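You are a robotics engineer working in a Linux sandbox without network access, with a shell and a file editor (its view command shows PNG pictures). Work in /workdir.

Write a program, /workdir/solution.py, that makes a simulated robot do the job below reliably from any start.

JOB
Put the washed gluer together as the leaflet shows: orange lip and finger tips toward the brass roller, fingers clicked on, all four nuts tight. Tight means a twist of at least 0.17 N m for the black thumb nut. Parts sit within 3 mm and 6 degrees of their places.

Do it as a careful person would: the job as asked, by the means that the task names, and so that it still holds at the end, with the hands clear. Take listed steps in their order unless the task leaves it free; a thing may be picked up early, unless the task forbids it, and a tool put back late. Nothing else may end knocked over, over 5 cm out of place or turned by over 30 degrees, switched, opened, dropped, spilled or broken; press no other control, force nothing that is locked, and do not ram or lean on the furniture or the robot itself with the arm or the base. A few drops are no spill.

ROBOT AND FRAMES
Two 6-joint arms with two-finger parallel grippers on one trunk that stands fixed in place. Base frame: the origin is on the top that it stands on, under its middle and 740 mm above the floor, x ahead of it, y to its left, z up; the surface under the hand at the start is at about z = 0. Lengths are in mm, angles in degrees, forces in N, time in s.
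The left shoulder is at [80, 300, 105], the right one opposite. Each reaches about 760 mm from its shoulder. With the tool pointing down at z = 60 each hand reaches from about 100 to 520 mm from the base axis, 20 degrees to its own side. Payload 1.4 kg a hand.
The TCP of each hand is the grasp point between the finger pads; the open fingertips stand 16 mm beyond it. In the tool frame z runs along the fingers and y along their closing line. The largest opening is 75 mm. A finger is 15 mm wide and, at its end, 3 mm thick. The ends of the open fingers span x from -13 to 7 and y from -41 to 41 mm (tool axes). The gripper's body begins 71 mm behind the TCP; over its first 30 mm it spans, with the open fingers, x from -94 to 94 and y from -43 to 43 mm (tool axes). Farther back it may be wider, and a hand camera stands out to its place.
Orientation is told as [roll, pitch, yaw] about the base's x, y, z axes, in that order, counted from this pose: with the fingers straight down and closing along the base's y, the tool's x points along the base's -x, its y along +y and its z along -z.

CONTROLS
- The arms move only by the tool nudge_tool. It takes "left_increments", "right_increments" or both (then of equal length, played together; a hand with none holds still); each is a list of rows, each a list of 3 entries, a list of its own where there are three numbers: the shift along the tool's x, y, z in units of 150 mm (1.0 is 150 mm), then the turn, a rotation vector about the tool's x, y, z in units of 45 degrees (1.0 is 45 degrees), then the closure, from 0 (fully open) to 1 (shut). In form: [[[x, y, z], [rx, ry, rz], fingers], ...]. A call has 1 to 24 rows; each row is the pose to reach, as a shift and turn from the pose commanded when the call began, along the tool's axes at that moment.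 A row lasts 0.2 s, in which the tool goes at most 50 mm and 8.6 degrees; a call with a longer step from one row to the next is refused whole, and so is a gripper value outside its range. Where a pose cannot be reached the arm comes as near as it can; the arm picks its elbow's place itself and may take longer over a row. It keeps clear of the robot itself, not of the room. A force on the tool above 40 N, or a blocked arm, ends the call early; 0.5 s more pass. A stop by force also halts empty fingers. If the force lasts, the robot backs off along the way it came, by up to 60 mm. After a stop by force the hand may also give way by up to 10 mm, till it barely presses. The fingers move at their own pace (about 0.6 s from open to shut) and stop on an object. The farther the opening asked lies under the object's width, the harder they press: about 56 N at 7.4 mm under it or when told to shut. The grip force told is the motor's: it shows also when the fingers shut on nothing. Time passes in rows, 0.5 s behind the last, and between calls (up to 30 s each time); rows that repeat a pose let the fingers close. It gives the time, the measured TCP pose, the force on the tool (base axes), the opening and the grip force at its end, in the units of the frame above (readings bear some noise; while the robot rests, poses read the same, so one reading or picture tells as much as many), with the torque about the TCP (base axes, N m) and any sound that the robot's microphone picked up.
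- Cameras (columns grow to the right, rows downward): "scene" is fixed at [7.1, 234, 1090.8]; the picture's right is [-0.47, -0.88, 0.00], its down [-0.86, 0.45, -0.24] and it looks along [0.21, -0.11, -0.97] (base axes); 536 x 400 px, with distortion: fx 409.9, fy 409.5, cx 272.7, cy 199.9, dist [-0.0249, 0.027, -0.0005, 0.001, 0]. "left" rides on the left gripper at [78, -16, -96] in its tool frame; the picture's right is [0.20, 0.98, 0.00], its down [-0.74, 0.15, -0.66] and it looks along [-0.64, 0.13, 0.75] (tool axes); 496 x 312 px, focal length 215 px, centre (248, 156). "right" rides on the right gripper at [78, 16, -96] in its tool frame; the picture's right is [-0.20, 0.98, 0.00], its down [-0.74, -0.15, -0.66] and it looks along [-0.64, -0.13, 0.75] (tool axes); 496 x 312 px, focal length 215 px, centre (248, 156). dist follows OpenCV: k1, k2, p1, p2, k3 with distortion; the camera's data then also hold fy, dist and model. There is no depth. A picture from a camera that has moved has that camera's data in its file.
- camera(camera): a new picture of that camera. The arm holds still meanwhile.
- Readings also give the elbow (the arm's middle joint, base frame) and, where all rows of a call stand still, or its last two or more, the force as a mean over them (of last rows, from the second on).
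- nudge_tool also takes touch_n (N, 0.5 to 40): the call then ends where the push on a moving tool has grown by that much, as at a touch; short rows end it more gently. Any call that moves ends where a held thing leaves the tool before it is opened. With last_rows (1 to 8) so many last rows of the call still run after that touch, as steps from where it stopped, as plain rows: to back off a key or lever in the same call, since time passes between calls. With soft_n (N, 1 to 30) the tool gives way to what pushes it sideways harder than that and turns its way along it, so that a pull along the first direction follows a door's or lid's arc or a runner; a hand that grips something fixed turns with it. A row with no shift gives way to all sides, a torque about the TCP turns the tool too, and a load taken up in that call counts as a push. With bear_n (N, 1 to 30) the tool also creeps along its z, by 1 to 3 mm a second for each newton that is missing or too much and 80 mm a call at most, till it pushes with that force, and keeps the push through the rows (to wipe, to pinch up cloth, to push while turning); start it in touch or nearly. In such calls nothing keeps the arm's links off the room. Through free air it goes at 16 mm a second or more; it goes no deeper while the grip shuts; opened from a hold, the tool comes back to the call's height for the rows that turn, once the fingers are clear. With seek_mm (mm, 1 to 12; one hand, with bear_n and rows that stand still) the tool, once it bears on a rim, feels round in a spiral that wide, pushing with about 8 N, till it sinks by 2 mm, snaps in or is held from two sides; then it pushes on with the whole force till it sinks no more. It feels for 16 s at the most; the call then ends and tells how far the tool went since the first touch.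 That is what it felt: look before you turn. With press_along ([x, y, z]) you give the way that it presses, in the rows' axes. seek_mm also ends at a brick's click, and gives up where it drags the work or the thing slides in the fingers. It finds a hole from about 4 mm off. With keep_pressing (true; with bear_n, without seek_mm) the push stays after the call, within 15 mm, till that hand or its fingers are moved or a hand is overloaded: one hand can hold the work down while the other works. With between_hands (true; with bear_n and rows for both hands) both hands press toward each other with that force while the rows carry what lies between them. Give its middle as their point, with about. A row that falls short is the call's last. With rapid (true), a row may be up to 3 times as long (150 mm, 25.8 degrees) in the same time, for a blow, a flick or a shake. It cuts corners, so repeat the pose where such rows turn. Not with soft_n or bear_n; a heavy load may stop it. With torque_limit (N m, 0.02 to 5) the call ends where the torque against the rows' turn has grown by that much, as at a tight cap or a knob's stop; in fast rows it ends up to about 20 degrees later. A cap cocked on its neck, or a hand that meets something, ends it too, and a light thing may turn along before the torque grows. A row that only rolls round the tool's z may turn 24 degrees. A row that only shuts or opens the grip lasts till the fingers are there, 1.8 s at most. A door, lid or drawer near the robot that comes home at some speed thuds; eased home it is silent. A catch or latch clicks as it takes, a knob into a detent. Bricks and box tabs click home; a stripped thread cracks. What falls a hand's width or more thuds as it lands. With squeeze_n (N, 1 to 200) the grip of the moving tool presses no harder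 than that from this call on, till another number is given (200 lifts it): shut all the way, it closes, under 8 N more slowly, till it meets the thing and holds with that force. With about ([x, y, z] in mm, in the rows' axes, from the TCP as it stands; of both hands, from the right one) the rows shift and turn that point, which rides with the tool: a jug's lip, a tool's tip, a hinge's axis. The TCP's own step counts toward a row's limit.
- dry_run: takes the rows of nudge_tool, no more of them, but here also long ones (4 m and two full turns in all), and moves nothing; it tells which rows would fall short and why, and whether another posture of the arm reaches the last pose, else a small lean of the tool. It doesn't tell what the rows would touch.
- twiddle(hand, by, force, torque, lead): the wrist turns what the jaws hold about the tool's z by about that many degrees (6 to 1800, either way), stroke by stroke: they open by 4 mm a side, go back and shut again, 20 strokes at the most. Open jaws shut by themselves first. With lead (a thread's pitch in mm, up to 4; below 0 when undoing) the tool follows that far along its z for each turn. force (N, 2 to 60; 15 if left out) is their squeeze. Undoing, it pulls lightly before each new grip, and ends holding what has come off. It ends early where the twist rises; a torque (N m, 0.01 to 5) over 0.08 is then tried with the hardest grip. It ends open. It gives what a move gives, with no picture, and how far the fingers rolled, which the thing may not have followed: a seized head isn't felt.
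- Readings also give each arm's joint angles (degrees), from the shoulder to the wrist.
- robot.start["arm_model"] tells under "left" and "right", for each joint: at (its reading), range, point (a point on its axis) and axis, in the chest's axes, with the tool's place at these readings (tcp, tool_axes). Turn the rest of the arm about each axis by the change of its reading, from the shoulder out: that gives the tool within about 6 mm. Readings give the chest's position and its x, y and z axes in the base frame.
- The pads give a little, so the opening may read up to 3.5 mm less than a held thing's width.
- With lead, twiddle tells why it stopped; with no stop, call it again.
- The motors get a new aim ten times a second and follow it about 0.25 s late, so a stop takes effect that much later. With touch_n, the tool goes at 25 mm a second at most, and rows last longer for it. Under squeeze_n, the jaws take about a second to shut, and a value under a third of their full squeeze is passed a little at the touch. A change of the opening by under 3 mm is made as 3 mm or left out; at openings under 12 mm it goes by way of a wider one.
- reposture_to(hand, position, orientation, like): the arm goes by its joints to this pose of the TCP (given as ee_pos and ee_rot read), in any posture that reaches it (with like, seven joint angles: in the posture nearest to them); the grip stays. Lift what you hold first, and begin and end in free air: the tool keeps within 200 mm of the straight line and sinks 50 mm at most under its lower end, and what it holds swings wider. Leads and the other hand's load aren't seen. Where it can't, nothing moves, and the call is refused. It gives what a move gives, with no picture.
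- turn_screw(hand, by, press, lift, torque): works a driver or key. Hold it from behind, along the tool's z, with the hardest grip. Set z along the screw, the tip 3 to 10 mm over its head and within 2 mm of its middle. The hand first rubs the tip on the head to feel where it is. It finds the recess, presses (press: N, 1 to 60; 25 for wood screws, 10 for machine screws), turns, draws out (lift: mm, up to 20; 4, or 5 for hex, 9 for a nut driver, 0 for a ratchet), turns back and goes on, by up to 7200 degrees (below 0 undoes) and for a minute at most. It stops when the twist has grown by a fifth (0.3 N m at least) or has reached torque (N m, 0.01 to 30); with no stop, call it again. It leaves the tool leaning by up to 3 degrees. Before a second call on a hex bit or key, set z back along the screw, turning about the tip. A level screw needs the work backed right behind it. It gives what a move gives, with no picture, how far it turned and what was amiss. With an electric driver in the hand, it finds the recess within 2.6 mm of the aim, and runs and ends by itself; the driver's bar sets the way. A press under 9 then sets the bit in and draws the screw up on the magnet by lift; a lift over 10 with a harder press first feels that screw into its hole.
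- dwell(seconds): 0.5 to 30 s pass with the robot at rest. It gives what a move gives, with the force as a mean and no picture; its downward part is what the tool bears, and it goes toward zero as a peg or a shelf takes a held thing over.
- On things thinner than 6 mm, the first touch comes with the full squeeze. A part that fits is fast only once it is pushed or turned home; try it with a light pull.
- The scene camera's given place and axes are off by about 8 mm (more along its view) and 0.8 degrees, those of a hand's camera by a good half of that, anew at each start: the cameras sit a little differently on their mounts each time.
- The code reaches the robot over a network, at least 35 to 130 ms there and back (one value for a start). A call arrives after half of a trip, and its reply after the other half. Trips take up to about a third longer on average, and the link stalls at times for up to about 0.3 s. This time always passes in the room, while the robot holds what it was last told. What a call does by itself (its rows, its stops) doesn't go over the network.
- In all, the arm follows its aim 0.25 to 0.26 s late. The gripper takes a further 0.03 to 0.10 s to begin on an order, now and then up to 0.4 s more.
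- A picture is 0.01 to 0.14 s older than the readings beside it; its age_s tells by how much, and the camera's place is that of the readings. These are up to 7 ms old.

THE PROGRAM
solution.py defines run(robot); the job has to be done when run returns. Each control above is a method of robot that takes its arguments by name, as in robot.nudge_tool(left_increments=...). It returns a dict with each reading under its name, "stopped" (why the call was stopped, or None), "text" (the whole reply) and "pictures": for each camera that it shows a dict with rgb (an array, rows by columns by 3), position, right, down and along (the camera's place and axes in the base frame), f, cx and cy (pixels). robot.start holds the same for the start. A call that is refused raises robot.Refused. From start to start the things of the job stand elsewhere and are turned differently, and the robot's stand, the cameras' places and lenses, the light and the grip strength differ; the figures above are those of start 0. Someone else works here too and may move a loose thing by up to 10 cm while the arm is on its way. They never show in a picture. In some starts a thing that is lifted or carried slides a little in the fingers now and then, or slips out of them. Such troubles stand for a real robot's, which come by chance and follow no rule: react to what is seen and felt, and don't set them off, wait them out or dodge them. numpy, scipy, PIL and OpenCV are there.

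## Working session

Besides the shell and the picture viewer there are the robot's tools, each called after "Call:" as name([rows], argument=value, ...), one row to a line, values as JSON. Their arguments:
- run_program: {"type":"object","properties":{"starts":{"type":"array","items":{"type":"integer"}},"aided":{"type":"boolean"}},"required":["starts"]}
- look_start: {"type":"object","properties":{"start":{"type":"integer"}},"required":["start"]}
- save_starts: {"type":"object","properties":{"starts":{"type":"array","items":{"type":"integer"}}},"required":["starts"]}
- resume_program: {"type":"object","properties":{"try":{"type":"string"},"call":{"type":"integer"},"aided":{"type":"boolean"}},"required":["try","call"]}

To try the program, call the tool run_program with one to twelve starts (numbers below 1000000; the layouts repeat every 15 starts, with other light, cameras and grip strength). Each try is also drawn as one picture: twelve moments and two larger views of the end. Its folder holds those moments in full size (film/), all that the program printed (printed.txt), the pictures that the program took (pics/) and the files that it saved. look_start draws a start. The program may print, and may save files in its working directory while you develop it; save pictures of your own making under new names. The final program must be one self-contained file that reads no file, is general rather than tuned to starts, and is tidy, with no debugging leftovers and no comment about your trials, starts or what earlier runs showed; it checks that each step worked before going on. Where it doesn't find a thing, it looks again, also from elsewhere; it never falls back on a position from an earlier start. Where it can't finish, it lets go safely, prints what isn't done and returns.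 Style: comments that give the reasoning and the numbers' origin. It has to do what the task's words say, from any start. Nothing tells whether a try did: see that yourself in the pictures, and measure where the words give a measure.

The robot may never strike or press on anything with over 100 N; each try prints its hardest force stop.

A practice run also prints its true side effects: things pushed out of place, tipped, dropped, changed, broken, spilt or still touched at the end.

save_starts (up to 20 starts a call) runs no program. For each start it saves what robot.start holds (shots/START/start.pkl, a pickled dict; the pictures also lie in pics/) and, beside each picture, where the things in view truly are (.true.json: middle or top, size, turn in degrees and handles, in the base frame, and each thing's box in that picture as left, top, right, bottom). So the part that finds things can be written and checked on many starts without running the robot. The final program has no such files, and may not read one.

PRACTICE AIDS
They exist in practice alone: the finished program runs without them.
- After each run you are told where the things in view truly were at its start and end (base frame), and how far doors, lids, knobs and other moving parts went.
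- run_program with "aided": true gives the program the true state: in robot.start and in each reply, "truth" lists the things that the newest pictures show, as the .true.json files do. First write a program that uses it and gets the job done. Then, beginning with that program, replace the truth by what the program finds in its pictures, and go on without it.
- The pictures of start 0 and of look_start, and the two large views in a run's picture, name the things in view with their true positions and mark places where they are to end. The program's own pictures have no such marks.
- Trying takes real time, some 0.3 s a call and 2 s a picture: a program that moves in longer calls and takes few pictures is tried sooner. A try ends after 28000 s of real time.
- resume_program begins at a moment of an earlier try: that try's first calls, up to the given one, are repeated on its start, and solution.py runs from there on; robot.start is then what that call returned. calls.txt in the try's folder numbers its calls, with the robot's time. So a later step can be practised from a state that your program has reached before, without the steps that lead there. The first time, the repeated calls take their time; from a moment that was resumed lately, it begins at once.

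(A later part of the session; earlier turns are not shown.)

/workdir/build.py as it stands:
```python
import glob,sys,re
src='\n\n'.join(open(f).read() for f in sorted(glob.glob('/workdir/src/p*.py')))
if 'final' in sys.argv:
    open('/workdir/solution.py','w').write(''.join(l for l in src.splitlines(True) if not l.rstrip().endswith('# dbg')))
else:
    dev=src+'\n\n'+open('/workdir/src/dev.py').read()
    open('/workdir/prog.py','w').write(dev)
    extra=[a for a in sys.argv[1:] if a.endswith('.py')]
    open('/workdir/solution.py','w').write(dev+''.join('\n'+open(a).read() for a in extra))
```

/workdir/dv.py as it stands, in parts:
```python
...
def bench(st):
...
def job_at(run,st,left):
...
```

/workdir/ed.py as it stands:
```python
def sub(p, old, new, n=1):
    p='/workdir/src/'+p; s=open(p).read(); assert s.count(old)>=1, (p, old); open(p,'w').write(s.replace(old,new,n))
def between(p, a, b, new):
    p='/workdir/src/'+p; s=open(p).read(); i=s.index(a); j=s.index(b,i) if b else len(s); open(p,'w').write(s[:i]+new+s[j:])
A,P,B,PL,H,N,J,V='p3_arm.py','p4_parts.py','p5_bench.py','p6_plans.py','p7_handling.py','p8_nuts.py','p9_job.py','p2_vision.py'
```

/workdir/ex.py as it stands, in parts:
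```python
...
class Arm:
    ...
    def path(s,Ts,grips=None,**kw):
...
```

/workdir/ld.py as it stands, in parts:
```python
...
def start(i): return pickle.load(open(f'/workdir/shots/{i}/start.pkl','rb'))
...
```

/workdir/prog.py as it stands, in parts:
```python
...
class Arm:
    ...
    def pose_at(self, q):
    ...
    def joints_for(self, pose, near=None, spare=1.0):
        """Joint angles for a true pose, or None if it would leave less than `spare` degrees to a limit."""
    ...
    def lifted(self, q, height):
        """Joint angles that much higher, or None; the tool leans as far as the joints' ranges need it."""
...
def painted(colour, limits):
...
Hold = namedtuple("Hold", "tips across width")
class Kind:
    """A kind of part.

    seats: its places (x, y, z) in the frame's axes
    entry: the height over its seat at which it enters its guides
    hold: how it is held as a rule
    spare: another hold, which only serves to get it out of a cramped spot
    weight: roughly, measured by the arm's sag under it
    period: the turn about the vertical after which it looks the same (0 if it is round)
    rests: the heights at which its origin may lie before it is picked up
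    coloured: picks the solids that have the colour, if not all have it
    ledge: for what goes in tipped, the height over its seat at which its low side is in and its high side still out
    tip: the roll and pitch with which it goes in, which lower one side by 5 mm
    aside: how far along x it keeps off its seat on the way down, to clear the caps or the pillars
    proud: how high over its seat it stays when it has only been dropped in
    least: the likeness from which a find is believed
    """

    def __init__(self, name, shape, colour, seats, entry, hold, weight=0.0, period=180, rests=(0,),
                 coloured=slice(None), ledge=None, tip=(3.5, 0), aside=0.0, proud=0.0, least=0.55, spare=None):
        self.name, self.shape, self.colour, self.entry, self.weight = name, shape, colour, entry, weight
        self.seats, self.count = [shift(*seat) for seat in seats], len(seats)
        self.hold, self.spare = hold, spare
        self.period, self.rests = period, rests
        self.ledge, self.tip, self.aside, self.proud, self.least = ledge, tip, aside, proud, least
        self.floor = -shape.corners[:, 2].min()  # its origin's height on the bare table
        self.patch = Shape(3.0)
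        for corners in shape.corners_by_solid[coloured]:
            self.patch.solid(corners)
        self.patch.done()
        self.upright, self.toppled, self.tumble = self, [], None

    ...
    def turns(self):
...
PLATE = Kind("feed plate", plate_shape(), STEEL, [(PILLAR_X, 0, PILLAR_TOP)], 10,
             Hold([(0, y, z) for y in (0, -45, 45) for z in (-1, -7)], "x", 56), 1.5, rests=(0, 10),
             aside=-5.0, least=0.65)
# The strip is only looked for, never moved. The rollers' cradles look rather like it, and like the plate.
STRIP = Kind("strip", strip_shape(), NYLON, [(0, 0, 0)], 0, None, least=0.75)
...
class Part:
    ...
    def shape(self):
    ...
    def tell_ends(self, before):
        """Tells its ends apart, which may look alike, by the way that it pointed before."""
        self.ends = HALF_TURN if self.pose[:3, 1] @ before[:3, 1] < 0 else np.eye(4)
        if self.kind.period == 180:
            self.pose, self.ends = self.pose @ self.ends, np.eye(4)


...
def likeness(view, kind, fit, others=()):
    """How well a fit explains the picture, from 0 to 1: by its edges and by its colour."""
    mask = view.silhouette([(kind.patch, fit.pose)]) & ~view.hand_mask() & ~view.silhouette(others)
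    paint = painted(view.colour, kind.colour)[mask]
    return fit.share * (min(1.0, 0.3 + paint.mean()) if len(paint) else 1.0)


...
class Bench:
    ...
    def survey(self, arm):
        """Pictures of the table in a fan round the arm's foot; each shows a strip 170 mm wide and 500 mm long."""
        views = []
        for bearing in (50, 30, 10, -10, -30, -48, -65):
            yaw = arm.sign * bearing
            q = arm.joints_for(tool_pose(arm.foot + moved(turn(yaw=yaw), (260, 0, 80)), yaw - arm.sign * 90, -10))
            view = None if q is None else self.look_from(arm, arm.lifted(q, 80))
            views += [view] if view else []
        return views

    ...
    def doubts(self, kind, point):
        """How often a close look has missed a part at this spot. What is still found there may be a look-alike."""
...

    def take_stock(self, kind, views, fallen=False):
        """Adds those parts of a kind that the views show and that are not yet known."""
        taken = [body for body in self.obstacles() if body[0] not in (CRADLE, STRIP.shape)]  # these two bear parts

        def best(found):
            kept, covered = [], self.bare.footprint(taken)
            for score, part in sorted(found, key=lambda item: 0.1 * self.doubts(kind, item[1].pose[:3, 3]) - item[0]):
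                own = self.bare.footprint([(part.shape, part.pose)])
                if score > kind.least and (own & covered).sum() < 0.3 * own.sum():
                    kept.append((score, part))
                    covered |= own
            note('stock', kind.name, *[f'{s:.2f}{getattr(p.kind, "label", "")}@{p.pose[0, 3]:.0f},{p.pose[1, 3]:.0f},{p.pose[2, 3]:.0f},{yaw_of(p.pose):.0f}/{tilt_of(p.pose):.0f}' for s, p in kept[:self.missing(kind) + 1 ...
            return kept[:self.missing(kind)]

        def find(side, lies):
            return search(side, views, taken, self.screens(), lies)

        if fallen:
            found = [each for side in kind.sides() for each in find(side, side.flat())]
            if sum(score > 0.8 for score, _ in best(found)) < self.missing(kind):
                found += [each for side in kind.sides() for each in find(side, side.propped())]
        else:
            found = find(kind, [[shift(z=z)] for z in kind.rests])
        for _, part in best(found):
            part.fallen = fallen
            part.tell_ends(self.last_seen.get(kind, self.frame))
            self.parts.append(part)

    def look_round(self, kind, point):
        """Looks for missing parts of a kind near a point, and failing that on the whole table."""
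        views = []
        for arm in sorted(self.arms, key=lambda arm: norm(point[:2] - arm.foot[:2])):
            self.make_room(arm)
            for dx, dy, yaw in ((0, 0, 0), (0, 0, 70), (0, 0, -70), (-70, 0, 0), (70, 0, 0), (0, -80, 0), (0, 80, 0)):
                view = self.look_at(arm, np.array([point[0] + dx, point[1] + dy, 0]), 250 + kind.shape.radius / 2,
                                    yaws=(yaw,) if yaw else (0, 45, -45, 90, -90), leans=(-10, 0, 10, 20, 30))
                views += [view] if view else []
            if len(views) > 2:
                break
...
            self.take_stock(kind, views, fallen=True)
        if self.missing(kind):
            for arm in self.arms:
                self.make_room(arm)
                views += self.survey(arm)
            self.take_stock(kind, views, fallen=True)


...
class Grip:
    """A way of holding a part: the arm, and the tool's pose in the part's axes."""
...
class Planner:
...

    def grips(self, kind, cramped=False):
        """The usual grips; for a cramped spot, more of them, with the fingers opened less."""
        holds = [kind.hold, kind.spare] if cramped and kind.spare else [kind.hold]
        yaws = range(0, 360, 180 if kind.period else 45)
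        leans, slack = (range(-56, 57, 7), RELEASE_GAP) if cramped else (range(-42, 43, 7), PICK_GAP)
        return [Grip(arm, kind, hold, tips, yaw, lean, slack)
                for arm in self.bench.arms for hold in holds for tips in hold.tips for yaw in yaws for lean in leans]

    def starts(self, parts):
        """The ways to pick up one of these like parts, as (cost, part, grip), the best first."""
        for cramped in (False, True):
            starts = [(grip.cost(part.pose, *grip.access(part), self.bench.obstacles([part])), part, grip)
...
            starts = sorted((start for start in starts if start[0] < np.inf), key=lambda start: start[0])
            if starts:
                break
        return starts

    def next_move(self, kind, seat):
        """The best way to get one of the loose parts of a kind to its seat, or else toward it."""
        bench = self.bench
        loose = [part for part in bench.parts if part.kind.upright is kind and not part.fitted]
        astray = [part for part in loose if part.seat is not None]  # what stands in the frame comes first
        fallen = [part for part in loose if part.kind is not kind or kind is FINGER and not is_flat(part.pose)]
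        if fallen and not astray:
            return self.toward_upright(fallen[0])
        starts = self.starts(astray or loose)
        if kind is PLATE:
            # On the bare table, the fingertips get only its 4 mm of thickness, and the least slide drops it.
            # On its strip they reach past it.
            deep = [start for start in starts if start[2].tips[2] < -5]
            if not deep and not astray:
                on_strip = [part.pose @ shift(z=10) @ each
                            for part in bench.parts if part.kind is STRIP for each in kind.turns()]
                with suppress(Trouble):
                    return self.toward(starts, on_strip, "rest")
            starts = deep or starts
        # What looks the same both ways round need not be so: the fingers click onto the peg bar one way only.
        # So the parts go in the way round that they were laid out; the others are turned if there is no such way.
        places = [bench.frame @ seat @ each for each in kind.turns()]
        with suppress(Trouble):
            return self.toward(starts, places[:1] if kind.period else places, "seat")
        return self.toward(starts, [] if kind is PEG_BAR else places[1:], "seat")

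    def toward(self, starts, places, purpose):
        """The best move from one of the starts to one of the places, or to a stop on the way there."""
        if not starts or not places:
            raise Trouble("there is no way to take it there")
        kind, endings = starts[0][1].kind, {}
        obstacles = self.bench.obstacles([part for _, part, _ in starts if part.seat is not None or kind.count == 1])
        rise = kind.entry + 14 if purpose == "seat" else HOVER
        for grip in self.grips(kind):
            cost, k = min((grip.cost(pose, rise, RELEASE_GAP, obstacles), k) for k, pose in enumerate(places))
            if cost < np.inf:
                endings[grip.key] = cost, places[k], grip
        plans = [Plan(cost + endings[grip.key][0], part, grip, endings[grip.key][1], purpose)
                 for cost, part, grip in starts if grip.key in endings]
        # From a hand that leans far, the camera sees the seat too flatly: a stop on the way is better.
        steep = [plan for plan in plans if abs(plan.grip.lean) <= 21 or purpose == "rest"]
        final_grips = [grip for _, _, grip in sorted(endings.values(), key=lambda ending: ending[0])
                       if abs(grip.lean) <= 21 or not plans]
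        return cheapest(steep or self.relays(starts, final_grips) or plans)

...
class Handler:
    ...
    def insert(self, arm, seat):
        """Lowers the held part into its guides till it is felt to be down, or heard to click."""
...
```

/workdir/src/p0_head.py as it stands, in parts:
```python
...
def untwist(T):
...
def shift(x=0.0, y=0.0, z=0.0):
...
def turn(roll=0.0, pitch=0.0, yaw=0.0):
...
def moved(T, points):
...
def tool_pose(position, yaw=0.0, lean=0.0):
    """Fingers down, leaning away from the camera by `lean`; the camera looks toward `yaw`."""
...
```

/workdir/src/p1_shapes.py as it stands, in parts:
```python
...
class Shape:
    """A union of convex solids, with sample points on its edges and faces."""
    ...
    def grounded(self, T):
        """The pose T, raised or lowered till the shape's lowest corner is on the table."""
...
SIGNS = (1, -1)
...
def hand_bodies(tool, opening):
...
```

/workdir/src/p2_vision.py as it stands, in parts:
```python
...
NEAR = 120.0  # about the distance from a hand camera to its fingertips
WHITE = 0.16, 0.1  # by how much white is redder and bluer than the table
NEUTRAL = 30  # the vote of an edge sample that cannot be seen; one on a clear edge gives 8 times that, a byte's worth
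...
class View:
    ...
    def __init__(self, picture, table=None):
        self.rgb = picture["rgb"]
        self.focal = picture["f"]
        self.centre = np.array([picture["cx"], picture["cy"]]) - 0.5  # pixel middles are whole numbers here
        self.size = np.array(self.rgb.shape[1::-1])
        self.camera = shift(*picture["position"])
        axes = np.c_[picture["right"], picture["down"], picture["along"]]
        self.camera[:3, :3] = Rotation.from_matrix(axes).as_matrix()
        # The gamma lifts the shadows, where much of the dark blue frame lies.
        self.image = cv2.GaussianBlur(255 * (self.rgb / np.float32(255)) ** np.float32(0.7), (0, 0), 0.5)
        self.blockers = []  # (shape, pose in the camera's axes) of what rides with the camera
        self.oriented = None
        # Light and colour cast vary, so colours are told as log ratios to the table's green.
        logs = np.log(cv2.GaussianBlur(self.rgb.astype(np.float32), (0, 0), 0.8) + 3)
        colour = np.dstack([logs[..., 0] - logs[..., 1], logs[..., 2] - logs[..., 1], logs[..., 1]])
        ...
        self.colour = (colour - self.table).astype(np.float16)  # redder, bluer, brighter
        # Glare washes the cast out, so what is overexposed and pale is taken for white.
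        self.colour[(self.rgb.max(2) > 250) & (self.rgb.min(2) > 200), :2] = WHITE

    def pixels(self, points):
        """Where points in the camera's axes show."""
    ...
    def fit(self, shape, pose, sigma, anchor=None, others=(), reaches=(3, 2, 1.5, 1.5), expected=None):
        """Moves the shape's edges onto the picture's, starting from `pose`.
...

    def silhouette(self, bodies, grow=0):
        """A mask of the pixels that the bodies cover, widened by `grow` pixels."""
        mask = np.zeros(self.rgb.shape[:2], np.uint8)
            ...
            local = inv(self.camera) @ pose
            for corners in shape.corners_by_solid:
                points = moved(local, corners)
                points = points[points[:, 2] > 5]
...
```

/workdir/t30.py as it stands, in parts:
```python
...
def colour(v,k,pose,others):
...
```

```bash
cd /workdir && export OMP_NUM_THREADS=1 OPENBLAS_NUM_THREADS=1 && cp -r src src_v9 && cat > /tmp/ed1.py <<'E'
import sys; sys.path.insert(0,'/workdir')
from ed import *
sub(V, '''        # Glare washes the cast out, so what is overexposed and pale is taken for white.
        self.colour[(self.rgb.max(2) > 250) & (self.rgb.min(2) > 200), :2] = WHITE
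''', '''        # Glare washes the cast out and deep shade distorts it, so there a faint tint is taken for none.
        glare = (self.rgb.max(2) > 250) & (self.rgb.min(2) > 200)
        shade = (self.colour[..., 2] < -1.5) & (abs(self.colour[..., :2] - GREY) < 0.25).all(2)
        self.colour[glare | shade, :2] = GREY
''')
sub(V, "WHITE = 0.16, 0.1  # by how much white is", "GREY = 0.16, 0.1  # by how much a grey thing is")
sub(V, '''    def silhouette(self, bodies, grow=0):
        """A mask of the pixels that the bodies cover, widened by `grow` pixels."""''', '''    def silhouette(self, bodies, grow=0, solids=slice(None)):
        """A mask of the pixels that the bodies, or some of their solids, cover; widened by `grow` pixels."""''')
sub(V, '''            for corners in shape.corners_by_solid:
                points = moved(local, corners)''', '''            for corners in shape.corners_by_solid[solids]:
                points = moved(local, corners)''')
sub(P, '''    coloured: picks the solids that have the colour, if not all have it
''', '''    coloured: picks the solids that have the colour, if not all have it; those before them may hide them
''')
sub(P, '''        self.patch = Shape(3.0)
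''', '''        self.patch, self.plain = Shape(3.0), slice(coloured.start or 0)
''')
sub(P, '''    paint = painted(view.colour, kind.colour)[mask]
''', '''    paint = painted(view.colour, kind.colour)[mask & ~view.silhouette([(kind.shape, fit.pose)], solids=kind.plain)]
''')
sub(P, "        if self.kind.period == 180:\n", "        if self.kind.period < 360:\n")
sub(P, '''             aside=-5.0, least=0.65)''', '''             aside=-5.0, least=0.65, spare=Hold([(0, a * 62.8, 4.5) for a in SIGNS], "y", 3))''')
sub(P, "    spare: another hold, which only serves to get it out of a cramped spot\n", "    spare: another hold, which only serves to get it to a better spot\n")
sub(B, '''        for bearing in (50, 30, 10, -10, -30, -48, -65):
            yaw = arm.sign * bearing
            q = arm.joints_for(tool_pose(arm.foot + moved(turn(yaw=yaw), (260, 0, 80)), yaw - arm.sign * 90, -10))
''', '''        for bearing in (72, 50, 30, 10, -10, -30, -48, -65):
            yaw, far = arm.sign * bearing, 260 if bearing < 60 else 205  # the hand stays over the kit's own space
            q = arm.joints_for(tool_pose(arm.foot + moved(turn(yaw=yaw), (far, 0, 80)), yaw - arm.sign * 90, -10))
''')
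sub(B, '''    def take_stock(self, kind, views, fallen=False):
        """Adds those parts of a kind that the views show and that are not yet known."""''', '''    def take_stock(self, kind, views, fallen=False, least=0.0):
        """Adds those parts of a kind that the views show, with at least this likeness, and that are not yet known."""''')
sub(B, "if score > kind.least and", "if score > max(least, kind.least) and")
sub(B, '''        if views and self.doubts(kind, point) < 2:
            self.take_stock(kind, views, fallen=True)
''', '''        if views and self.doubts(kind, point) < 2:
            self.take_stock(kind, views, fallen=True, least=0.7)  # a look-alike gives up to 0.68
''')
sub(PL, '''    def grips(self, kind, cramped=False):
        """The usual grips; for a cramped spot, more of them, with the fingers opened less."""
        holds = [kind.hold, kind.spare] if cramped and kind.spare else [kind.hold]
''', '''    def grips(self, kind, cramped=False, hold=None):
        """The grips with this hold or the usual one; for a cramped spot, more of them, with the fingers opened less."""
        holds = [kind.hold, kind.spare] if cramped and kind.spare and not hold else [hold or kind.hold]
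''')
sub(PL, '''        return [Grip(arm, kind, hold, tips, yaw, lean, slack)
                for arm in self.bench.arms for hold in holds for tips in hold.tips for yaw in yaws for lean in leans]''', '''        return [Grip(arm, kind, each, tips, yaw, lean, slack)
                for arm in self.bench.arms for each in holds for tips in each.tips for yaw in yaws for lean in leans]''')
sub(PL, "    def starts(self, parts):", "    def starts(self, parts, hold=None):")
sub(PL, '''                      for part in parts for grip in self.grips(part.kind, cramped) if grip.key not in self.refused]''', '''                      for part in parts for grip in self.grips(part.kind, cramped, hold)
                      if grip.key not in self.refused]''')
between(PL, "            # On its strip they reach past it.", "            starts = deep or starts", '''            # So it is first lifted onto its strip, where they reach past it, and by one of its ribs if that can be.
            deep = [start for start in starts if start[2].tips[2] < -5]
            on_strip = [part.pose @ shift(z=10) @ each
                        for part in bench.parts if part.kind is STRIP for each in kind.turns()]
            for hold in () if deep or astray else (kind.spare, kind.hold):
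                with suppress(Trouble):
                    return self.toward(self.starts(loose, hold), on_strip, "rest", hold)
''')
sub(PL, "    def toward(self, starts, places, purpose):", "    def toward(self, starts, places, purpose, hold=None):")
sub(PL, '''        for grip in self.grips(kind):
            cost, k''', '''        for grip in self.grips(kind, hold=hold):
            cost, k''')
E
python3 /tmp/ed1.py && python3 build.py && python3 t77.py | grep " 0 0\." ; python3 t76.py | grep -v "\[" ; cat > t78.py <<'E'
from dv import *
job=job_at(41,66,1); b=job.bench; p=[p for p in b.parts if p.kind is PLATE][0]
for pose in (p.pose, shift(170,-161)@turn(yaw=-2), shift(260,-161)@turn(yaw=-2), shift(140,-150)@turn(yaw=10), shift(120,-20)@turn(yaw=10), shift(190,60)@turn(yaw=10), PLATE.shape.grounded(shift(190,-171)@turn(pitch=-13))):
    p.pose=pose; t=time.time()
    try: pl=job.planner.next_move(PLATE,PLATE.seats[0]); print(pose[:3,3],pl.grip.key,pl.purpose,untwist(pl.target)*U,round(time.time()-t,1))
    except Trouble as e: print(pose[:3,3],e)
for arm in b.arms:
    yaw=arm.sign*72; q=arm.joints_for(tool_pose(arm.foot + moved(turn(yaw=yaw), (205, 0, 80)), yaw - arm.sign * 90, -10)); print(q); q=arm.lifted(q,80); print(q,arm.pose_at(q)[:3,3],(arm.pose_at(q)@arm.mount)[:3,3], max(abs(moved(p,s.corners)[:,1]).max() for s,p in hand_bodies(arm.pose_at(q),75)))
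    yaw=arm.sign*50; q=arm.joints_for(tool_pose(arm.foot + moved(turn(yaw=yaw), (260, 0, 80)), yaw - arm.sign * 90, -10)); q=arm.lifted(q,80); print(q,arm.pose_at(q)[:3,3],(arm.pose_at(q)@arm.mount)[:3,3], max(abs(moved(p,s.corners)[:,1]).max() for s,p in hand_bodies(arm.pose_at(q),75)))
E
python3 t78.py
```

```text
76 0 0.83 0.83 304 [ 290.31 -266.      0.48   -0.     -0.38   -3.21]
75 0 0.68 0.68 302 [ 289.7  -266.39    0.29   -0.01   -0.27   -3.84]
77 0 0.77 0.77 302 [ 290.72 -266.63   -0.07   -0.05   -0.01   -4.49]
89 0 0.98 0.98 253 [ 290.1  -267.51    0.75    0.03   -0.05   -3.43]
78 0 0.77 0.77 285 [ 289.8  -266.04    0.73   -0.03   -0.37   -2.97]
86 0 0.89 0.88 311 [ 289.85 -266.5     0.28   -0.06   -0.18   -3.31]
5076 196 0.8692307692307693 0.8692307692307693 945
5076 197 0.8615384615384616 0.8615384615384616 1194
67 175 0.9769230769230769 0.9769230769230769 1071
67 176 0.8384615384615385 0.8384615384615385 1362
[  84.88 -110.12    0.19] ('right', (0, -62.8, 4.5), 180, 0) rest [ 215.16 -172.97   10.06   -0.09   -0.06 -178.53] 1.6
[ 170. -161.    0.] ('right', (0, 62.8, 4.5), 0, 0) rest [ 215.16 -172.97   10.06   -0.04    0.06    1.47] 2.6
[ 260. -161.    0.] ('right', (0, 62.8, 4.5), 0, 0) rest [ 215.16 -172.97   10.06   -0.04    0.06    1.47] 3.1
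[ 140. -150.    0.] ('right', (0, 62.8, 4.5), 0, 0) rest [ 215.16 -172.97   10.06   -0.04    0.06    1.47] 1.7
[120. -20.   0.] ('right', (0, -62.8, 4.5), 0, 0) rest [ 215.16 -172.97   10.06   -0.04    0.06    1.47] 1.7
[190.  60.   0.] ('right', (0, 62.8, 4.5), 0, 7) rest [ 215.16 -172.97   10.06   -0.04    0.06    1.47] 2.8
[ 190.   -171.      6.23] ('right', (0, 62.8, 4.5), 0, 0) rest [ 215.16 -172.97   10.06   -0.04    0.06    1.47] 1.5
[-51.86  -9.19 125.48  61.64  99.05 -71.45]
[-51.59 -12.19 109.5   78.29  99.51 -71.43] [123.35 494.97 159.97] [ 51.9  495.17 267.3 ] 554.5392020186193
[-33.94   0.92  97.85  78.29  99.05 -75.6 ] [227.12 499.17 160.  ] [164.04 528.72 268.5 ] 575.0427102068481
[-52.89  -9.36 125.78  66.1  101.9  -66.97]
[-52.02 -13.66 110.75  81.3  102.68 -66.62] [ 123.35 -494.98  159.96] [  51.74 -492.12  261.27] 552.5556870013327
[-34.86   0.12  99.03  81.3  102.1  -71.28] [ 227.12 -499.17  159.99] [ 163.39 -526.03  263.03] 573.5220381630984
```

```bash
cd /workdir && ls && wc -l src/*.py && cat e8.py && cat build.py
```

```text
__pycache__
build.py
dv.py
e1.py
e2.py
e3.py
e4.py
e5.py
e6.py
e7.py
e8.py
ed.py
endpics.py
ex.py
exp_topple.py
final_v6.py
final_v7.py
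final_v8.py
fm.py
gm.pkl
gm.py
kin.py
ld.py
lint.py
mask5.pkl
meas.py
nn.py
pics
pm.py
prog.py
prog_old.py
runs
shots
solution.py
src
src_v1
src_v2
src_v3
src_v4
src_v5
src_v6
src_v7
src_v8
src_v9
ss.py
start0
t1.pkl
t1.py
t10.py
t11.py
t12.py
t13.py
t14.py
t15.py
t16.py
t17.py
t18.py
t19.py
t2.pkl
t2.py
t20.py
t21.py
t22.py
t23.py
t24.py
t25.py
t26.py
t27.py
t28.py
t29.py
t3.pkl
t3.py
t30.py
t31.py
t32.py
t33.pkl
t33.py
t34.py
t35.py
t36.py
t37.py
t38.py
t39.py
t4.pkl
t4.py
t40.py
t41.py
t42.py
t43.py
t44.py
t5.py
t50.py
t51.py
t52.py
t53.py
t54.py
t55.py
t56.py
t57.pkl
t57.py
t58.py
t59.py
t6.py
t60.py
t61.py
t62.py
t63.py
t64.py
t65.py
t66.py
t67.py
t68.py
t69.py
t7.py
t70.pkl
t70.py
t71.py
t72.py
t73.py
t74.py
t75.py
t76.py
t77.py
t78.py
t8.pkl
t8.py
t9.py
v
    57 src/dev.py
   107 src/p0_head.py
   333 src/p1_shapes.py
   211 src/p2_vision.py
   287 src/p3_arm.py
   297 src/p4_parts.py
   323 src/p5_bench.py
   201 src/p6_plans.py
   409 src/p7_handling.py
    89 src/p8_nuts.py
   161 src/p9_job.py
  2475 total
@guarded
def run(robot):
    robot.start = pickle.load(open('/workdir/shots/3/start.pkl', 'rb'))
    job = Job(robot); restore(job, '/workdir/runs/032_start63', 13); b, h, pl = job.bench, job.handler, job.planner
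    DEV['world'] = lambda: dict(frame=b.frame, parts=[(p.kind.name + getattr(p.kind, 'label', ''), p.pose, p.in_hand, p.seat is not None) for p in b.parts], leaflet=[p for _, p in b.leaflet])
    for seat in FINGER.seats:
        job.fill(FINGER, seat); print('clicked', seat[1, 3])
    job.withdraw()
import glob,sys,re
src='\n\n'.join(open(f).read() for f in sorted(glob.glob('/workdir/src/p*.py')))
if 'final' in sys.argv:
    open('/workdir/solution.py','w').write(''.join(l for l in src.splitlines(True) if not l.rstrip().endswith('# dbg')))
else:
    dev=src+'\n\n'+open('/workdir/src/dev.py').read()
    open('/workdir/prog.py','w').write(dev)
    extra=[a for a in sys.argv[1:] if a.endswith('.py')]
    open('/workdir/solution.py','w').write(dev+''.join('\n'+open(a).read() for a in extra))
```

```bash
cd /workdir && cat src/p0_head.py src/p4_parts.py src/dev.py
```

```text
"""Assembles the wrap gluer in the order of its leaflet.

The arms' readings are off by millimetres and degrees, while the fits leave about half a millimetre.
So every part, the frame and the robot's own fingers are described as solids, and their edges are
fitted to the hand cameras' pictures. A held part is steered by where it is seen against the frame.

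Lengths are in mm, forces in N; angles are in degrees unless they are rotation vectors (radians).
Poses are 4 x 4 matrices.
"""
from collections import namedtuple
from contextlib import suppress
from copy import copy

import cv2
import numpy as np
from scipy.optimize import least_squares
from scipy.spatial import ConvexHull
from scipy.spatial.transform import Rotation

inv = np.linalg.inv
norm = np.linalg.norm


class Trouble(Exception):
    """A step did not work out; the caller looks again and retries, or gives up."""


# ---------------------------------------------------------------------------------------------
# Poses
# ---------------------------------------------------------------------------------------------

def twist(x):
    """The pose with shift x[:3] and rotation vector x[3:]."""
    T = np.eye(4)
    T[:3, :3] = cv2.Rodrigues(np.array(x[3:], float))[0]
    T[:3, 3] = x[:3]
    return T


def untwist(T):
    return np.concatenate([T[:3, 3], cv2.Rodrigues(T[:3, :3].copy())[0][:, 0]])


def skew(v):
    return np.array([[0, -v[2], v[1]], [v[2], 0, -v[0]], [-v[1], v[0], 0]])


def adjoint(T):
    """Takes a small motion (shift, rotation vector) from the pose's own axes into the outer ones."""
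    R = T[:3, :3]
    return np.block([[R, skew(T[:3, 3]) @ R], [np.zeros((3, 3)), R]])


def shift(x=0.0, y=0.0, z=0.0):
    return twist([x, y, z, 0, 0, 0])


def turn(roll=0.0, pitch=0.0, yaw=0.0):
    T = np.eye(4)
    T[:3, :3] = Rotation.from_euler("xyz", [roll, pitch, yaw], degrees=True).as_matrix()
    return T


def moved(T, points):
    return np.asarray(points) @ T[:3, :3].T + T[:3, 3]


def about(point, T):
    """The motion T with its turn taken about `point`."""
    return shift(*point) @ T @ shift(*-np.asarray(point))


def raised(T, height):
    return shift(z=height) @ T


def swivelled(T, yaw):
    """The pose turned about the vertical through its origin."""
    return about(T[:3, 3], turn(yaw=yaw)) @ T


def yaw_of(T):
    return np.degrees(np.arctan2(T[1, 0], T[0, 0]))


def tilt_of(T):
    return np.degrees(np.arccos(np.clip(T[2, 2], -1, 1)))


def gap(A, B):
    """Distance and angle between two poses."""
    x = untwist(inv(A) @ B)
    return norm(x[:3]), np.degrees(norm(x[3:]))


def blend(A, B, share):
    x = untwist(inv(A) @ B)
    return A @ twist(x * share)


DOWN = turn(pitch=180)  # the tool's axes with the fingers straight down
HALF_TURN = turn(yaw=180)


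def tool_pose(position, yaw=0.0, lean=0.0):
    """Fingers down, leaning away from the camera by `lean`; the camera looks toward `yaw`."""
    return shift(*position) @ turn(pitch=-lean, yaw=yaw) @ DOWN
# ---------------------------------------------------------------------------------------------
# The parts, and how they are found
# ---------------------------------------------------------------------------------------------

# Ranges of (redder, bluer, brighter) against the table, wide enough for highlights and shade.
BARE = (-0.07, -0.08, -1.2), (0.07, 0.08, 0.6)
STEEL = (0.08, 0.03, -0.6), (0.3, 0.24, 3)
BLACK = (0.07, 0.0, -4), (0.3, 0.3, -0.25)
NYLON = (0.08, -0.09, -0.6), (0.28, 0.11, 3)
BRASS = (0.08, -3, -2), (0.55, -0.22, 3)
BRONZE = (0.2, -3, -2), (0.7, -0.25, 3)
RED = (0.55, -0.25, -3), (3, 0.3, 3)
ORANGE = (0.5, -0.8, -3), (0.9, -0.25, 3)
PAPER = (0.08, -3, -4), (3, 3, 3)


def painted(colour, limits):
    return cv2.inRange(colour.astype(np.float32), *limits) / np.float32(255)


# Where the fingertips may take a part (a list of x, y, z), whether they close along "x" or "y", and its width there.
Hold = namedtuple("Hold", "tips across width")


class Kind:
    """A kind of part.

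    seats: its places (x, y, z) in the frame's axes
    entry: the height over its seat at which it enters its guides
    hold: how it is held as a rule
    spare: another hold, which only serves to get it to a better spot
    weight: roughly, measured by the arm's sag under it
    period: the turn about the vertical after which it looks the same (0 if it is round)
    rests: the heights at which its origin may lie before it is picked up
    coloured: picks the solids that have the colour, if not all have it; those before them may hide them
    ledge: for what goes in tipped, the height over its seat at which its low side is in and its high side still out
    tip: the roll and pitch with which it goes in, which lower one side by 5 mm
    aside: how far along x it keeps off its seat on the way down, to clear the caps or the pillars
    proud: how high over its seat it stays when it has only been dropped in
    least: the likeness from which a find is believed
    """

    def __init__(self, name, shape, colour, seats, entry, hold, weight=0.0, period=180, rests=(0,),
                 coloured=slice(None), ledge=None, tip=(3.5, 0), aside=0.0, proud=0.0, least=0.55, spare=None):
        self.name, self.shape, self.colour, self.entry, self.weight = name, shape, colour, entry, weight
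        self.seats, self.count = [shift(*seat) for seat in seats], len(seats)
        self.hold, self.spare = hold, spare
        self.period, self.rests = period, rests
        self.ledge, self.tip, self.aside, self.proud, self.least = ledge, tip, aside, proud, least
        self.floor = -shape.corners[:, 2].min()  # its origin's height on the bare table
        self.patch, self.plain = Shape(3.0), slice(coloured.start or 0)
        for corners in shape.corners_by_solid[coloured]:
            self.patch.solid(corners)
        self.patch.done()
        self.upright, self.toppled, self.tumble = self, [], None

    @property
    def unsure(self):
        """By how much a rough look leaves its turn open: altogether, if it is small."""
        return self.period / 2 if self.shape.radius < 35 else 8

    def turns(self):
        return [turn(yaw=yaw) for yaw in range(0, 360, self.period or 45)]

    def may_topple(self, lie, hold, tumble):
        """Adds a side on which it may lie after a fall.

        lie: the roll and pitch that put it there
        hold: as above, in level axes under the middle of its first solid
        tumble: the roll and pitch that take it well past its tipping point, one side nearer to upright
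        """
        side = self.shape.grounded(turn(*lie) @ shift(*-self.shape.corners_by_solid[0].mean(0)))
        kind = copy(self)
        kind.shape, kind.patch, kind.period = self.shape.turned(side), self.patch.turned(side), 360
        kind.hold, kind.spare = hold, None
        kind.tumble = kind.shape.grounded(turn(*tumble))
        kind.label = f'{lie}'  # dbg
        self.toppled.append(kind)

    def sides(self):
        return [self.upright] + self.upright.toppled

    def flat(self):
        """The ways in which it may lie flat over a spot on the table; each is a list of poses."""
        return [[shift(z=z)] for z in {*self.rests, self.floor}]

    def propped(self):
        """The same for leaning on something: a finger with its tip, a long part with one side up to 24 mm higher."""
        if self.upright is FINGER and self.shape.half[0] > 15:
            return [[self.shape.grounded(turn(pitch=pitch)) for pitch in (10, 20, 30, 40)]]
        if self.shape.radius < 35:
            return []
        rises = np.arange(-24, 25, 6)
        rolls, pitches = (np.degrees(np.arctan(rises / max(40, 2 * self.shape.half[k]))) for k in (1, 0))
        pitches = [0] if self.floor else pitches  # a roller looks the same at any pitch
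        return [[raised(self.shape.grounded(turn(roll, pitch)), z)
                 for roll in rolls for pitch in pitches for z in (0, 7, 14) if roll or pitch]]


def on_cheeks(z):
    return [(0, a * CHEEK_Y, z) for a in SIGNS]


PAN = Kind("glue pan", pan_shape(), STEEL, [(0, 0, BASE_TOP)], 7,
           Hold([(a * 37, y, 15) for a in SIGNS for y in (-19, 19)], "x", 2), 1.6, ledge=6.2, tip=(2.2, 4.2))
BRASS_ROLLER = Kind("brass roller", roller_shape(20, 7), BRASS, [(0, 0, SILL + 20)], 15,
                    Hold([(0, 0, -12)], "x", 40), 5.0, rests=(25,), coloured=slice(1), ledge=11.2, least=0.5)
BLACK_ROLLER = Kind("black roller", roller_shape(14, 6), BLACK, [(0, 0, SILL + 54.4)], 13,
                    Hold([(0, 0, -10)], "x", 28), 2.0, rests=(25,), coloured=slice(1), ledge=7.0)
WIPER = Kind("wiper bar", bar_shape(True), ORANGE, [(-NOTCH_X, 0, NOTCH_FLOOR - 3)], 22,
             Hold([(0, y, 9) for y in (0, -25, 25)], "x", 15.8), 1.2, period=360, coloured=slice(3, 4), ledge=16.9,
             aside=0.9, spare=Hold([(0, y, 9) for y in (-50, 50)], "x", 15.8))
PEG_BAR = Kind("peg bar", bar_shape(False), STEEL, [(NOTCH_X, 0, NOTCH_FLOOR - 3)], 17,
               Hold([(0, y, 3) for y in (0, -20, 20, -35, 35, -55, 55)], "x", 15.8), 1.5, ledge=16.9)
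PLATE = Kind("feed plate", plate_shape(), STEEL, [(PILLAR_X, 0, PILLAR_TOP)], 10,
             Hold([(0, y, z) for y in (0, -45, 45) for z in (-1, -7)], "x", 56), 1.5, rests=(0, 10),
             aside=-5.0, least=0.65, spare=Hold([(0, a * 62.8, 4.5) for a in SIGNS], "y", 3))
# The strip is only looked for, never moved. The rollers' cradles look rather like it, and like the plate.
STRIP = Kind("strip", strip_shape(), NYLON, [(0, 0, 0)], 0, None, least=0.75)
CAP = Kind("red cap", cap_shape(), RED, on_cheeks(POST_TOP), 22.5, Hold([(x, 0, 1.5) for x in (0, -25, 25)], "y", 17.8))
BRONZE_BEARING = Kind("bronze bearing", bearing_shape(15, 30), BRONZE, on_cheeks(SILL), 64,
                      Hold([(0, 0, 12)], "y", 19), 1.0, spare=Hold([(0, 0, 12)], "x", 38))
NYLON_BEARING = Kind("nylon bearing", bearing_shape(19.4, 32), NYLON, on_cheeks(SILL + 30), 34,
                     Hold([(0, 0, 12)], "y", 19), spare=Hold([(0, 0, 12)], "x", 38))
FINGER = Kind("brass finger", finger_shape(), BRASS, [(NOTCH_X, a * PEG_PITCH, NOTCH_FLOOR + 13) for a in (-1, 0, 1)],
              6.5, Hold([(0, 0, 3)], "y", 13.8), period=360, spare=Hold([(0, 0, 7.2)], "x", 17.8))
NUT = Kind("thumb nut", nut_shape(), BLACK, [(b * STUD_X, a * CHEEK_Y, POST_TOP + 10) for a in SIGNS for b in SIGNS],
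           12.5, Hold([(0, 0, 2)], "y", 24.4), period=0, proud=6.0)
# The large ones first: the small ones are not looked for on top of them.
KINDS = PAN, BRASS_ROLLER, BLACK_ROLLER, WIPER, PLATE, PEG_BAR, STRIP, CAP, BRONZE_BEARING, NYLON_BEARING, FINGER, NUT

# The hand can lean by 36 degrees either way about the fingers' closing line, or by 55 degrees sideways,
# before it meets the table. The parts tip over at 55 degrees at most, the long ones at 45.
for roll in (90, -90, 180):
    FINGER.may_topple((roll, 0), Hold([(0, 0, 3.5)], "y", 13.8), (0, 72))
FINGER.may_topple((0, 90), Hold([(0, 0, 5.5)], "y", 13.8), (0, -72))
for bearing in (BRONZE_BEARING, NYLON_BEARING):
    bearing.may_topple((90, 0), Hold([(0, 0, 3)], "x", 38), (-72, 0))
    bearing.may_topple((0, 90), Hold([(0, 0, 14)], "y", 19), (0, -72))
    bearing.may_topple((180, 0), Hold([(0, 0, 14)], "y", 19), (0, 72))
NUT.may_topple((90, 0), Hold([(0, 0, 6)], "x", 24.4), (-72, 0))
CAP.may_topple((90, 0), Hold([(0, 0, 8)], "y", 9.5), (-50, 0))
WIPER.may_topple((0, -90), Hold([(0, 0, 8)], "x", 15.8), (0, 55))
WIPER.may_topple((180, 0), Hold([(0, 0, 11)], "x", 15.8), (0, -55))
PEG_BAR.may_topple((0, 90), Hold([(0, y, 8) for y in (-20, 20)], "x", 15.8), (0, -55))


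class Part:
    def __init__(self, kind, pose):
        self.kind = kind
        self.pose = pose  # None while it is held
        self.first_pose = self.taken_from = pose
        self.in_hand = self.grasped = None  # its pose in the tool's axes while it is held, and before any wobble
        self.width = None  # where it is held
        self.fallen = False  # whether it has gone missing once, so that it may lie on any side
        self.seat = None  # its seat in the frame's axes, while it stands in that seat's guides
        self.fitted = False  # whether it is to stay there
        self.tight = False
        self.ends = np.eye(4)  # takes its pose to one whose y axis points to the same end as when it was laid out

    @property
    def shape(self):
        return self.kind.shape

    def tell_ends(self, before):
        """Tells its ends apart, which may look alike, by the way that it pointed before."""
        self.ends = HALF_TURN if self.pose[:3, 1] @ before[:3, 1] < 0 else np.eye(4)
        if self.kind.period < 360:
            self.pose, self.ends = self.pose @ self.ends, np.eye(4)


class Overhead:
    """The table from straight above, put together from pictures; rows go along x, columns along y."""
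    CELL, CORNER, SIZE = 2.0, np.array([40.0, -540.0]), (570, 310)

    def __init__(self, views, height):
        to_table = np.array([[0, self.CELL, self.CORNER[0]], [self.CELL, 0, self.CORNER[1]], [0, 0, height], [0, 0, 1]])
        total, weights = 0, np.full(self.SIZE[::-1], 1e-12)
        for view in views:
            lens = np.array([[view.focal, 0, view.centre[0]], [0, view.focal, view.centre[1]], [0, 0, 1]])
            warp = lens @ inv(view.camera)[:3] @ to_table
            pixels = np.mgrid[:view.size[0], :view.size[1]].T.reshape(-1, 2)
            rays = view.on_plane(pixels, height) - view.camera[:3, 3]
            # The steepest view of a spot rules, since it shows the least of the things' sides.
            weight = (np.maximum(-rays[:, 2], 0) / norm(rays, axis=1)).reshape(view.size[::-1]) ** 12
            weight = (weight * ~view.hand_mask() * (weight > 1e-5)).astype(np.float32)
            flat = cv2.warpPerspective(np.dstack([view.colour, weight]).astype(np.float32), warp, self.SIZE,
                                       flags=cv2.INTER_LINEAR | cv2.WARP_INVERSE_MAP)
            total, weights = total + flat[..., :3] * flat[..., 3:], weights + flat[..., 3]
        self.colour, self.seen = total / weights[..., None], weights > 1e-6
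        self.bare = painted(self.colour, BARE) * self.seen

    def footprint(self, bodies, grow=0.0, corner=CORNER, size=SIZE):
        mask = np.zeros(size[::-1], np.uint8)
        for shape, pose in bodies:
            for corners in shape.corners_by_solid:
                cells = (moved(pose, corners)[:, :2] - corner)[:, ::-1] / self.CELL
                cv2.fillConvexPoly(mask, cv2.convexHull((16 * cells).round().astype(np.int32)), 1, shift=4)
        return cv2.dilate(mask, cv2.getStructuringElement(cv2.MORPH_ELLIPSE, (2 * round(grow / self.CELL) + 1,) * 2))

    def cover(self, values, mask):
        """The mean of the values under a mask, for every place of its middle."""
        return cv2.filter2D(np.float32(values), -1, np.float32(mask / mask.sum()), borderType=cv2.BORDER_CONSTANT)

    def stencil(self, shape, yaw, grow=0.0):
        half = int((norm(shape.corners[:, :2], axis=1).max() + 30) / self.CELL)
        return self.footprint([(shape, turn(yaw=yaw))], grow, -half * self.CELL, (2 * half + 1,) * 2)

    def peaks(self, scores, yaws, apart, count):
        """The best poses of a stack of score maps, one for each yaw, that lie `apart` from each other."""
        best, poses = np.max(scores, axis=0), []
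        for _ in range(count):
            row, column = np.unravel_index(best.argmax(), best.shape)
            if best[row, column] <= 0:
                break
            yaw = yaws[np.argmax([score[row, column] for score in scores])]
            poses.append(shift(*self.CORNER + self.CELL * np.array([row, column])) @ turn(yaw=yaw))
            cv2.circle(best, (int(column), int(row)), int(apart / self.CELL), 0, -1)
        return poses

    def candidates(self, kind, taken):
        """Poses at which the kind's outline is filled with its colour and has none of it round it."""
        paint = painted(self.colour, kind.colour) * self.seen * (1 - self.footprint(taken))
        yaws, scores = range(0, kind.period or 1, 6 if kind.shape.radius > 60 else 15), []
        for yaw in yaws:
            ring = self.stencil(kind.shape, yaw, 14) - self.stencil(kind.shape, yaw, 4)
            inside = self.cover(paint, self.stencil(kind.patch, yaw))
            scores.append((inside - 0.25) * (1.2 + self.cover(self.bare - paint, ring)))
        return self.peaks(scores, yaws, 20, kind.count + 3)

    def leaflet(self, frame):
        """The pose of the leaflet's board: a straight edge of its width with bare table before it."""
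        margin, yaws, scores = Shape(8.0), np.arange(-24, 25, 1.5), []
        margin.box((0, 12), (-212, 212), (0, 1))
        margin.done()
        paper = painted(self.colour, PAPER) * self.seen
        for yaw in yaws:
            inside = self.stencil(margin, yaw)
            corner = -(len(inside) // 2) * self.CELL
            before = self.footprint([(margin, turn(yaw=yaw) @ shift(x=-14))], 0, corner, inside.shape)
            scores.append(self.cover(paper, inside) - self.cover(paper, before) - 0.5)
        behind = self.CORNER[0] + self.CELL * np.arange(self.SIZE[1]) > frame[0, 3] + 60
        return self.peaks(np.array(scores) * behind[:, None], yaws, 20, 1)


def clear_views(views, shape, pose, others):
    """The views that show most of a shape, the clearest first."""
    merits = []
    for view in views:
        points = moved(inv(view.camera) @ pose, shape.skin[::1 + len(shape.skin) // 40])
        share = view.unblocked(points, others).mean()
        merits.append((share > 0.4) * share ** 2 / norm(points.mean(0)))
    return [views[k] for k in np.argsort(merits)[::-1] if merits[k] > 0]


def likeness(view, kind, fit, others=()):
    """How well a fit explains the picture, from 0 to 1: by its edges and by its colour."""
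    mask = view.silhouette([(kind.patch, fit.pose)]) & ~view.hand_mask() & ~view.silhouette(others)
    paint = painted(view.colour, kind.colour)[mask & ~view.silhouette([(kind.shape, fit.pose)], solids=kind.plain)]
    return fit.share * (min(1.0, 0.3 + paint.mean()) if len(paint) else 1.0)


def lying(view, kind, guesses, reach, spread, others=()):
    """The best fit of a loose part within `reach` mm and `spread` degrees of one of the guesses."""
    step = min(10.0, np.degrees(3 / kind.shape.radius))
    yaws = np.arange(-(spread // step), spread // step + 1) * step if kind.period else [0]
    poses, fits = [swivelled(guess, yaw) for guess in guesses for yaw in yaws], []
    for pose in view.sweep(kind.shape, poses, grid(reach, 1.5), count=4):
        sigma = sigmas((4, 4, 0.5), (0.2, 0.2, 6)) if is_flat(pose) else sigmas((4, 4, 3), (4, 4, 6))
        fits.append(view.fit(kind.shape, pose, sigma, others=others, reaches=(3, 2, 2, 1.5, 1.5)))
        # Free to tilt, a wrong fit scores higher.
        fits[-1].likeness = likeness(view, kind, fits[-1]) - 0.05 * (not is_flat(pose))
    return max(fits, key=lambda fit: fit.likeness)


def is_flat(pose):
    return tilt_of(pose) < 1.5


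def search(kind, views, taken, screens, lies):
    """Where the views show parts of a kind, outside the `taken` bodies, as (likeness, part).

    lies: lists of poses over a spot on the table, of which each list gets a try of its own
    """
    found, overhead = [], Overhead(views, kind.rests[0] + kind.shape.centre[2])
    for guess in overhead.candidates(kind, taken):
        clear = clear_views(views, kind.shape, raised(guess, kind.rests[0]), screens)[:3]
        for poses in lies:
            for first in clear[:2]:
                fit = lying(first, kind, [guess @ pose for pose in poses], 12, kind.unsure, screens)
                # A look-alike may fit from one side, but not from all.
                fits = [fit] + [lying(view, kind, [fit.pose], 3, 0, screens) for view in clear if view is not first]
                # The kit's parts lie on the table; look-alikes of other kits stand in their trays.
                own, grown = (overhead.footprint([(kind.shape, fit.pose)], grow) for grow in (0, 24))
                alone = min(1.0, 0.7 + overhead.bare[(grown > own) & overhead.seen].mean())
                found.append((alone * np.mean([each.likeness for each in fits]), Part(kind, fit.pose)))
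    return found
import os, pickle, time, sys
np.set_printoptions(precision=2, suppress=True, linewidth=200)
cv2.setNumThreads(1)
U = np.array([1, 1, 1, 57.2958, 57.2958, 57.2958])
DEV = dict(n=0, robot=None, calls=0, t0=time.time(), live=False, truth=None, clock=0)
def note(*a):
    if not DEV['live']: return
    s = ' '.join(f'{x:.2f}' if isinstance(x, (float, np.floating)) else str(x) for x in a)
    with open('notes.txt', 'a') as f: f.write(f"[{DEV['calls']} p{DEV['n']-1}] {s}\n")
def keep(arm, view):
    if not DEV['live']: return
    os.makedirs('views', exist_ok=True)
    d = dict(side=arm.side, q=view.q, opening=view.opening, tool=view.tool, mount=arm.mount, errors=arm.errors, truth=DEV['truth'], pic={k: v for k, v in DEV['pic'].items() if k != 'rgb'},
             png=cv2.imencode('.png', view.rgb)[1], world=DEV['world']() if 'world' in DEV else None)
    pickle.dump(d, open(f"views/{DEV['n']:03d}.pkl", 'wb')); DEV['n'] += 1
class Spy:
    def __init__(s, r): s.r = r; s.start = r.start; s.Refused = r.Refused; DEV['live'] = True
    def __getattr__(s, name):
        def call(**k):
            DEV['calls'] += 1
            r = getattr(s.r, name)(**k)
            with open('replies.txt', 'a') as f: f.write(f"#{DEV['calls']} {name} {r.get('text', '') if name != 'camera' else ''}\n")
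            if name == 'camera': DEV['truth'] = r.get('truth'); DEV['pic'] = r['pictures'][k['camera']]
            else:
                DEV['clock'] = r.get('clock', DEV['clock']); DEV['reply'] = r
                for l in r['text'].split('\n'):
                    if any(w in l for w in ('sound', 'heard', 'click', 'thud', 'crack', 'microphone')) and 'snap' not in l: note('SOUND', l)
            return r
        return call
def guarded(f):
    def run(robot):
        import traceback
        try: f(Spy(robot))
        except Exception: note('CRASH', traceback.format_exc()); print('CRASH', traceback.format_exc().splitlines()[-1])
        note('cpu', time.process_time(), 'real', time.time() - DEV['t0'], 'clock', DEV['clock'])
    return run
def checkpoint(job, left):
    if not DEV['live']: return
    b = job.bench; os.makedirs('state', exist_ok=True)
    d = dict(calls=DEV['calls'], n=DEV['n'], left=left, frame=b.frame, leaflet=[p for _, p in b.leaflet], cradles=[p for s, p in b.fixtures if s is CRADLE],
             last_seen={k.name: p for k, p in b.last_seen.items()},
             parts=[dict({k: v for k, v in vars(p).items() if k not in ('kind', 'shape')}, kind=p.kind.name + getattr(p.kind, 'label', '')) for p in b.parts],
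             arms=[{k: v for k, v in vars(a).items() if k != 'robot'} for a in b.arms])
    pickle.dump(d, open(f'state/{left:02d}.pkl', 'wb'))
    if not os.path.exists('state/bare.pkl'): pickle.dump(dict(bare=b.bare.bare, seen=b.bare.seen), open('state/bare.pkl', 'wb'))
    note('step', left, 'clock', DEV['clock'])
run = guarded(run)
def restore(job, folder, left):
    b = job.bench; d = pickle.load(open(f'{folder}/state/{left:02d}.pkl', 'rb')); K = {k.name + getattr(e, 'label', ''): e for k in KINDS for e in [k] + k.toppled}
    b.frame = d['frame']; b.leaflet = [(LEAFLET, p) for p in d['leaflet']]; b.fixtures += [(CRADLE, p) for p in d['cradles']]
    b.last_seen = {K[n]: p for n, p in d['last_seen'].items()}; b.parts = []
    for e in d['parts']:
        p = Part(K[e['kind']], e['pose']); vars(p).update({k: v for k, v in e.items() if k != 'kind'}); b.parts.append(p)
    for a, e in zip(b.arms, d['arms']): vars(a).update(e)
    b.bare = Overhead.__new__(Overhead); vars(b.bare).update(pickle.load(open(f'{folder}/state/bare.pkl', 'rb')))
    DEV['calls'], DEV['n'] = d['calls'], d['n']
    return d
```

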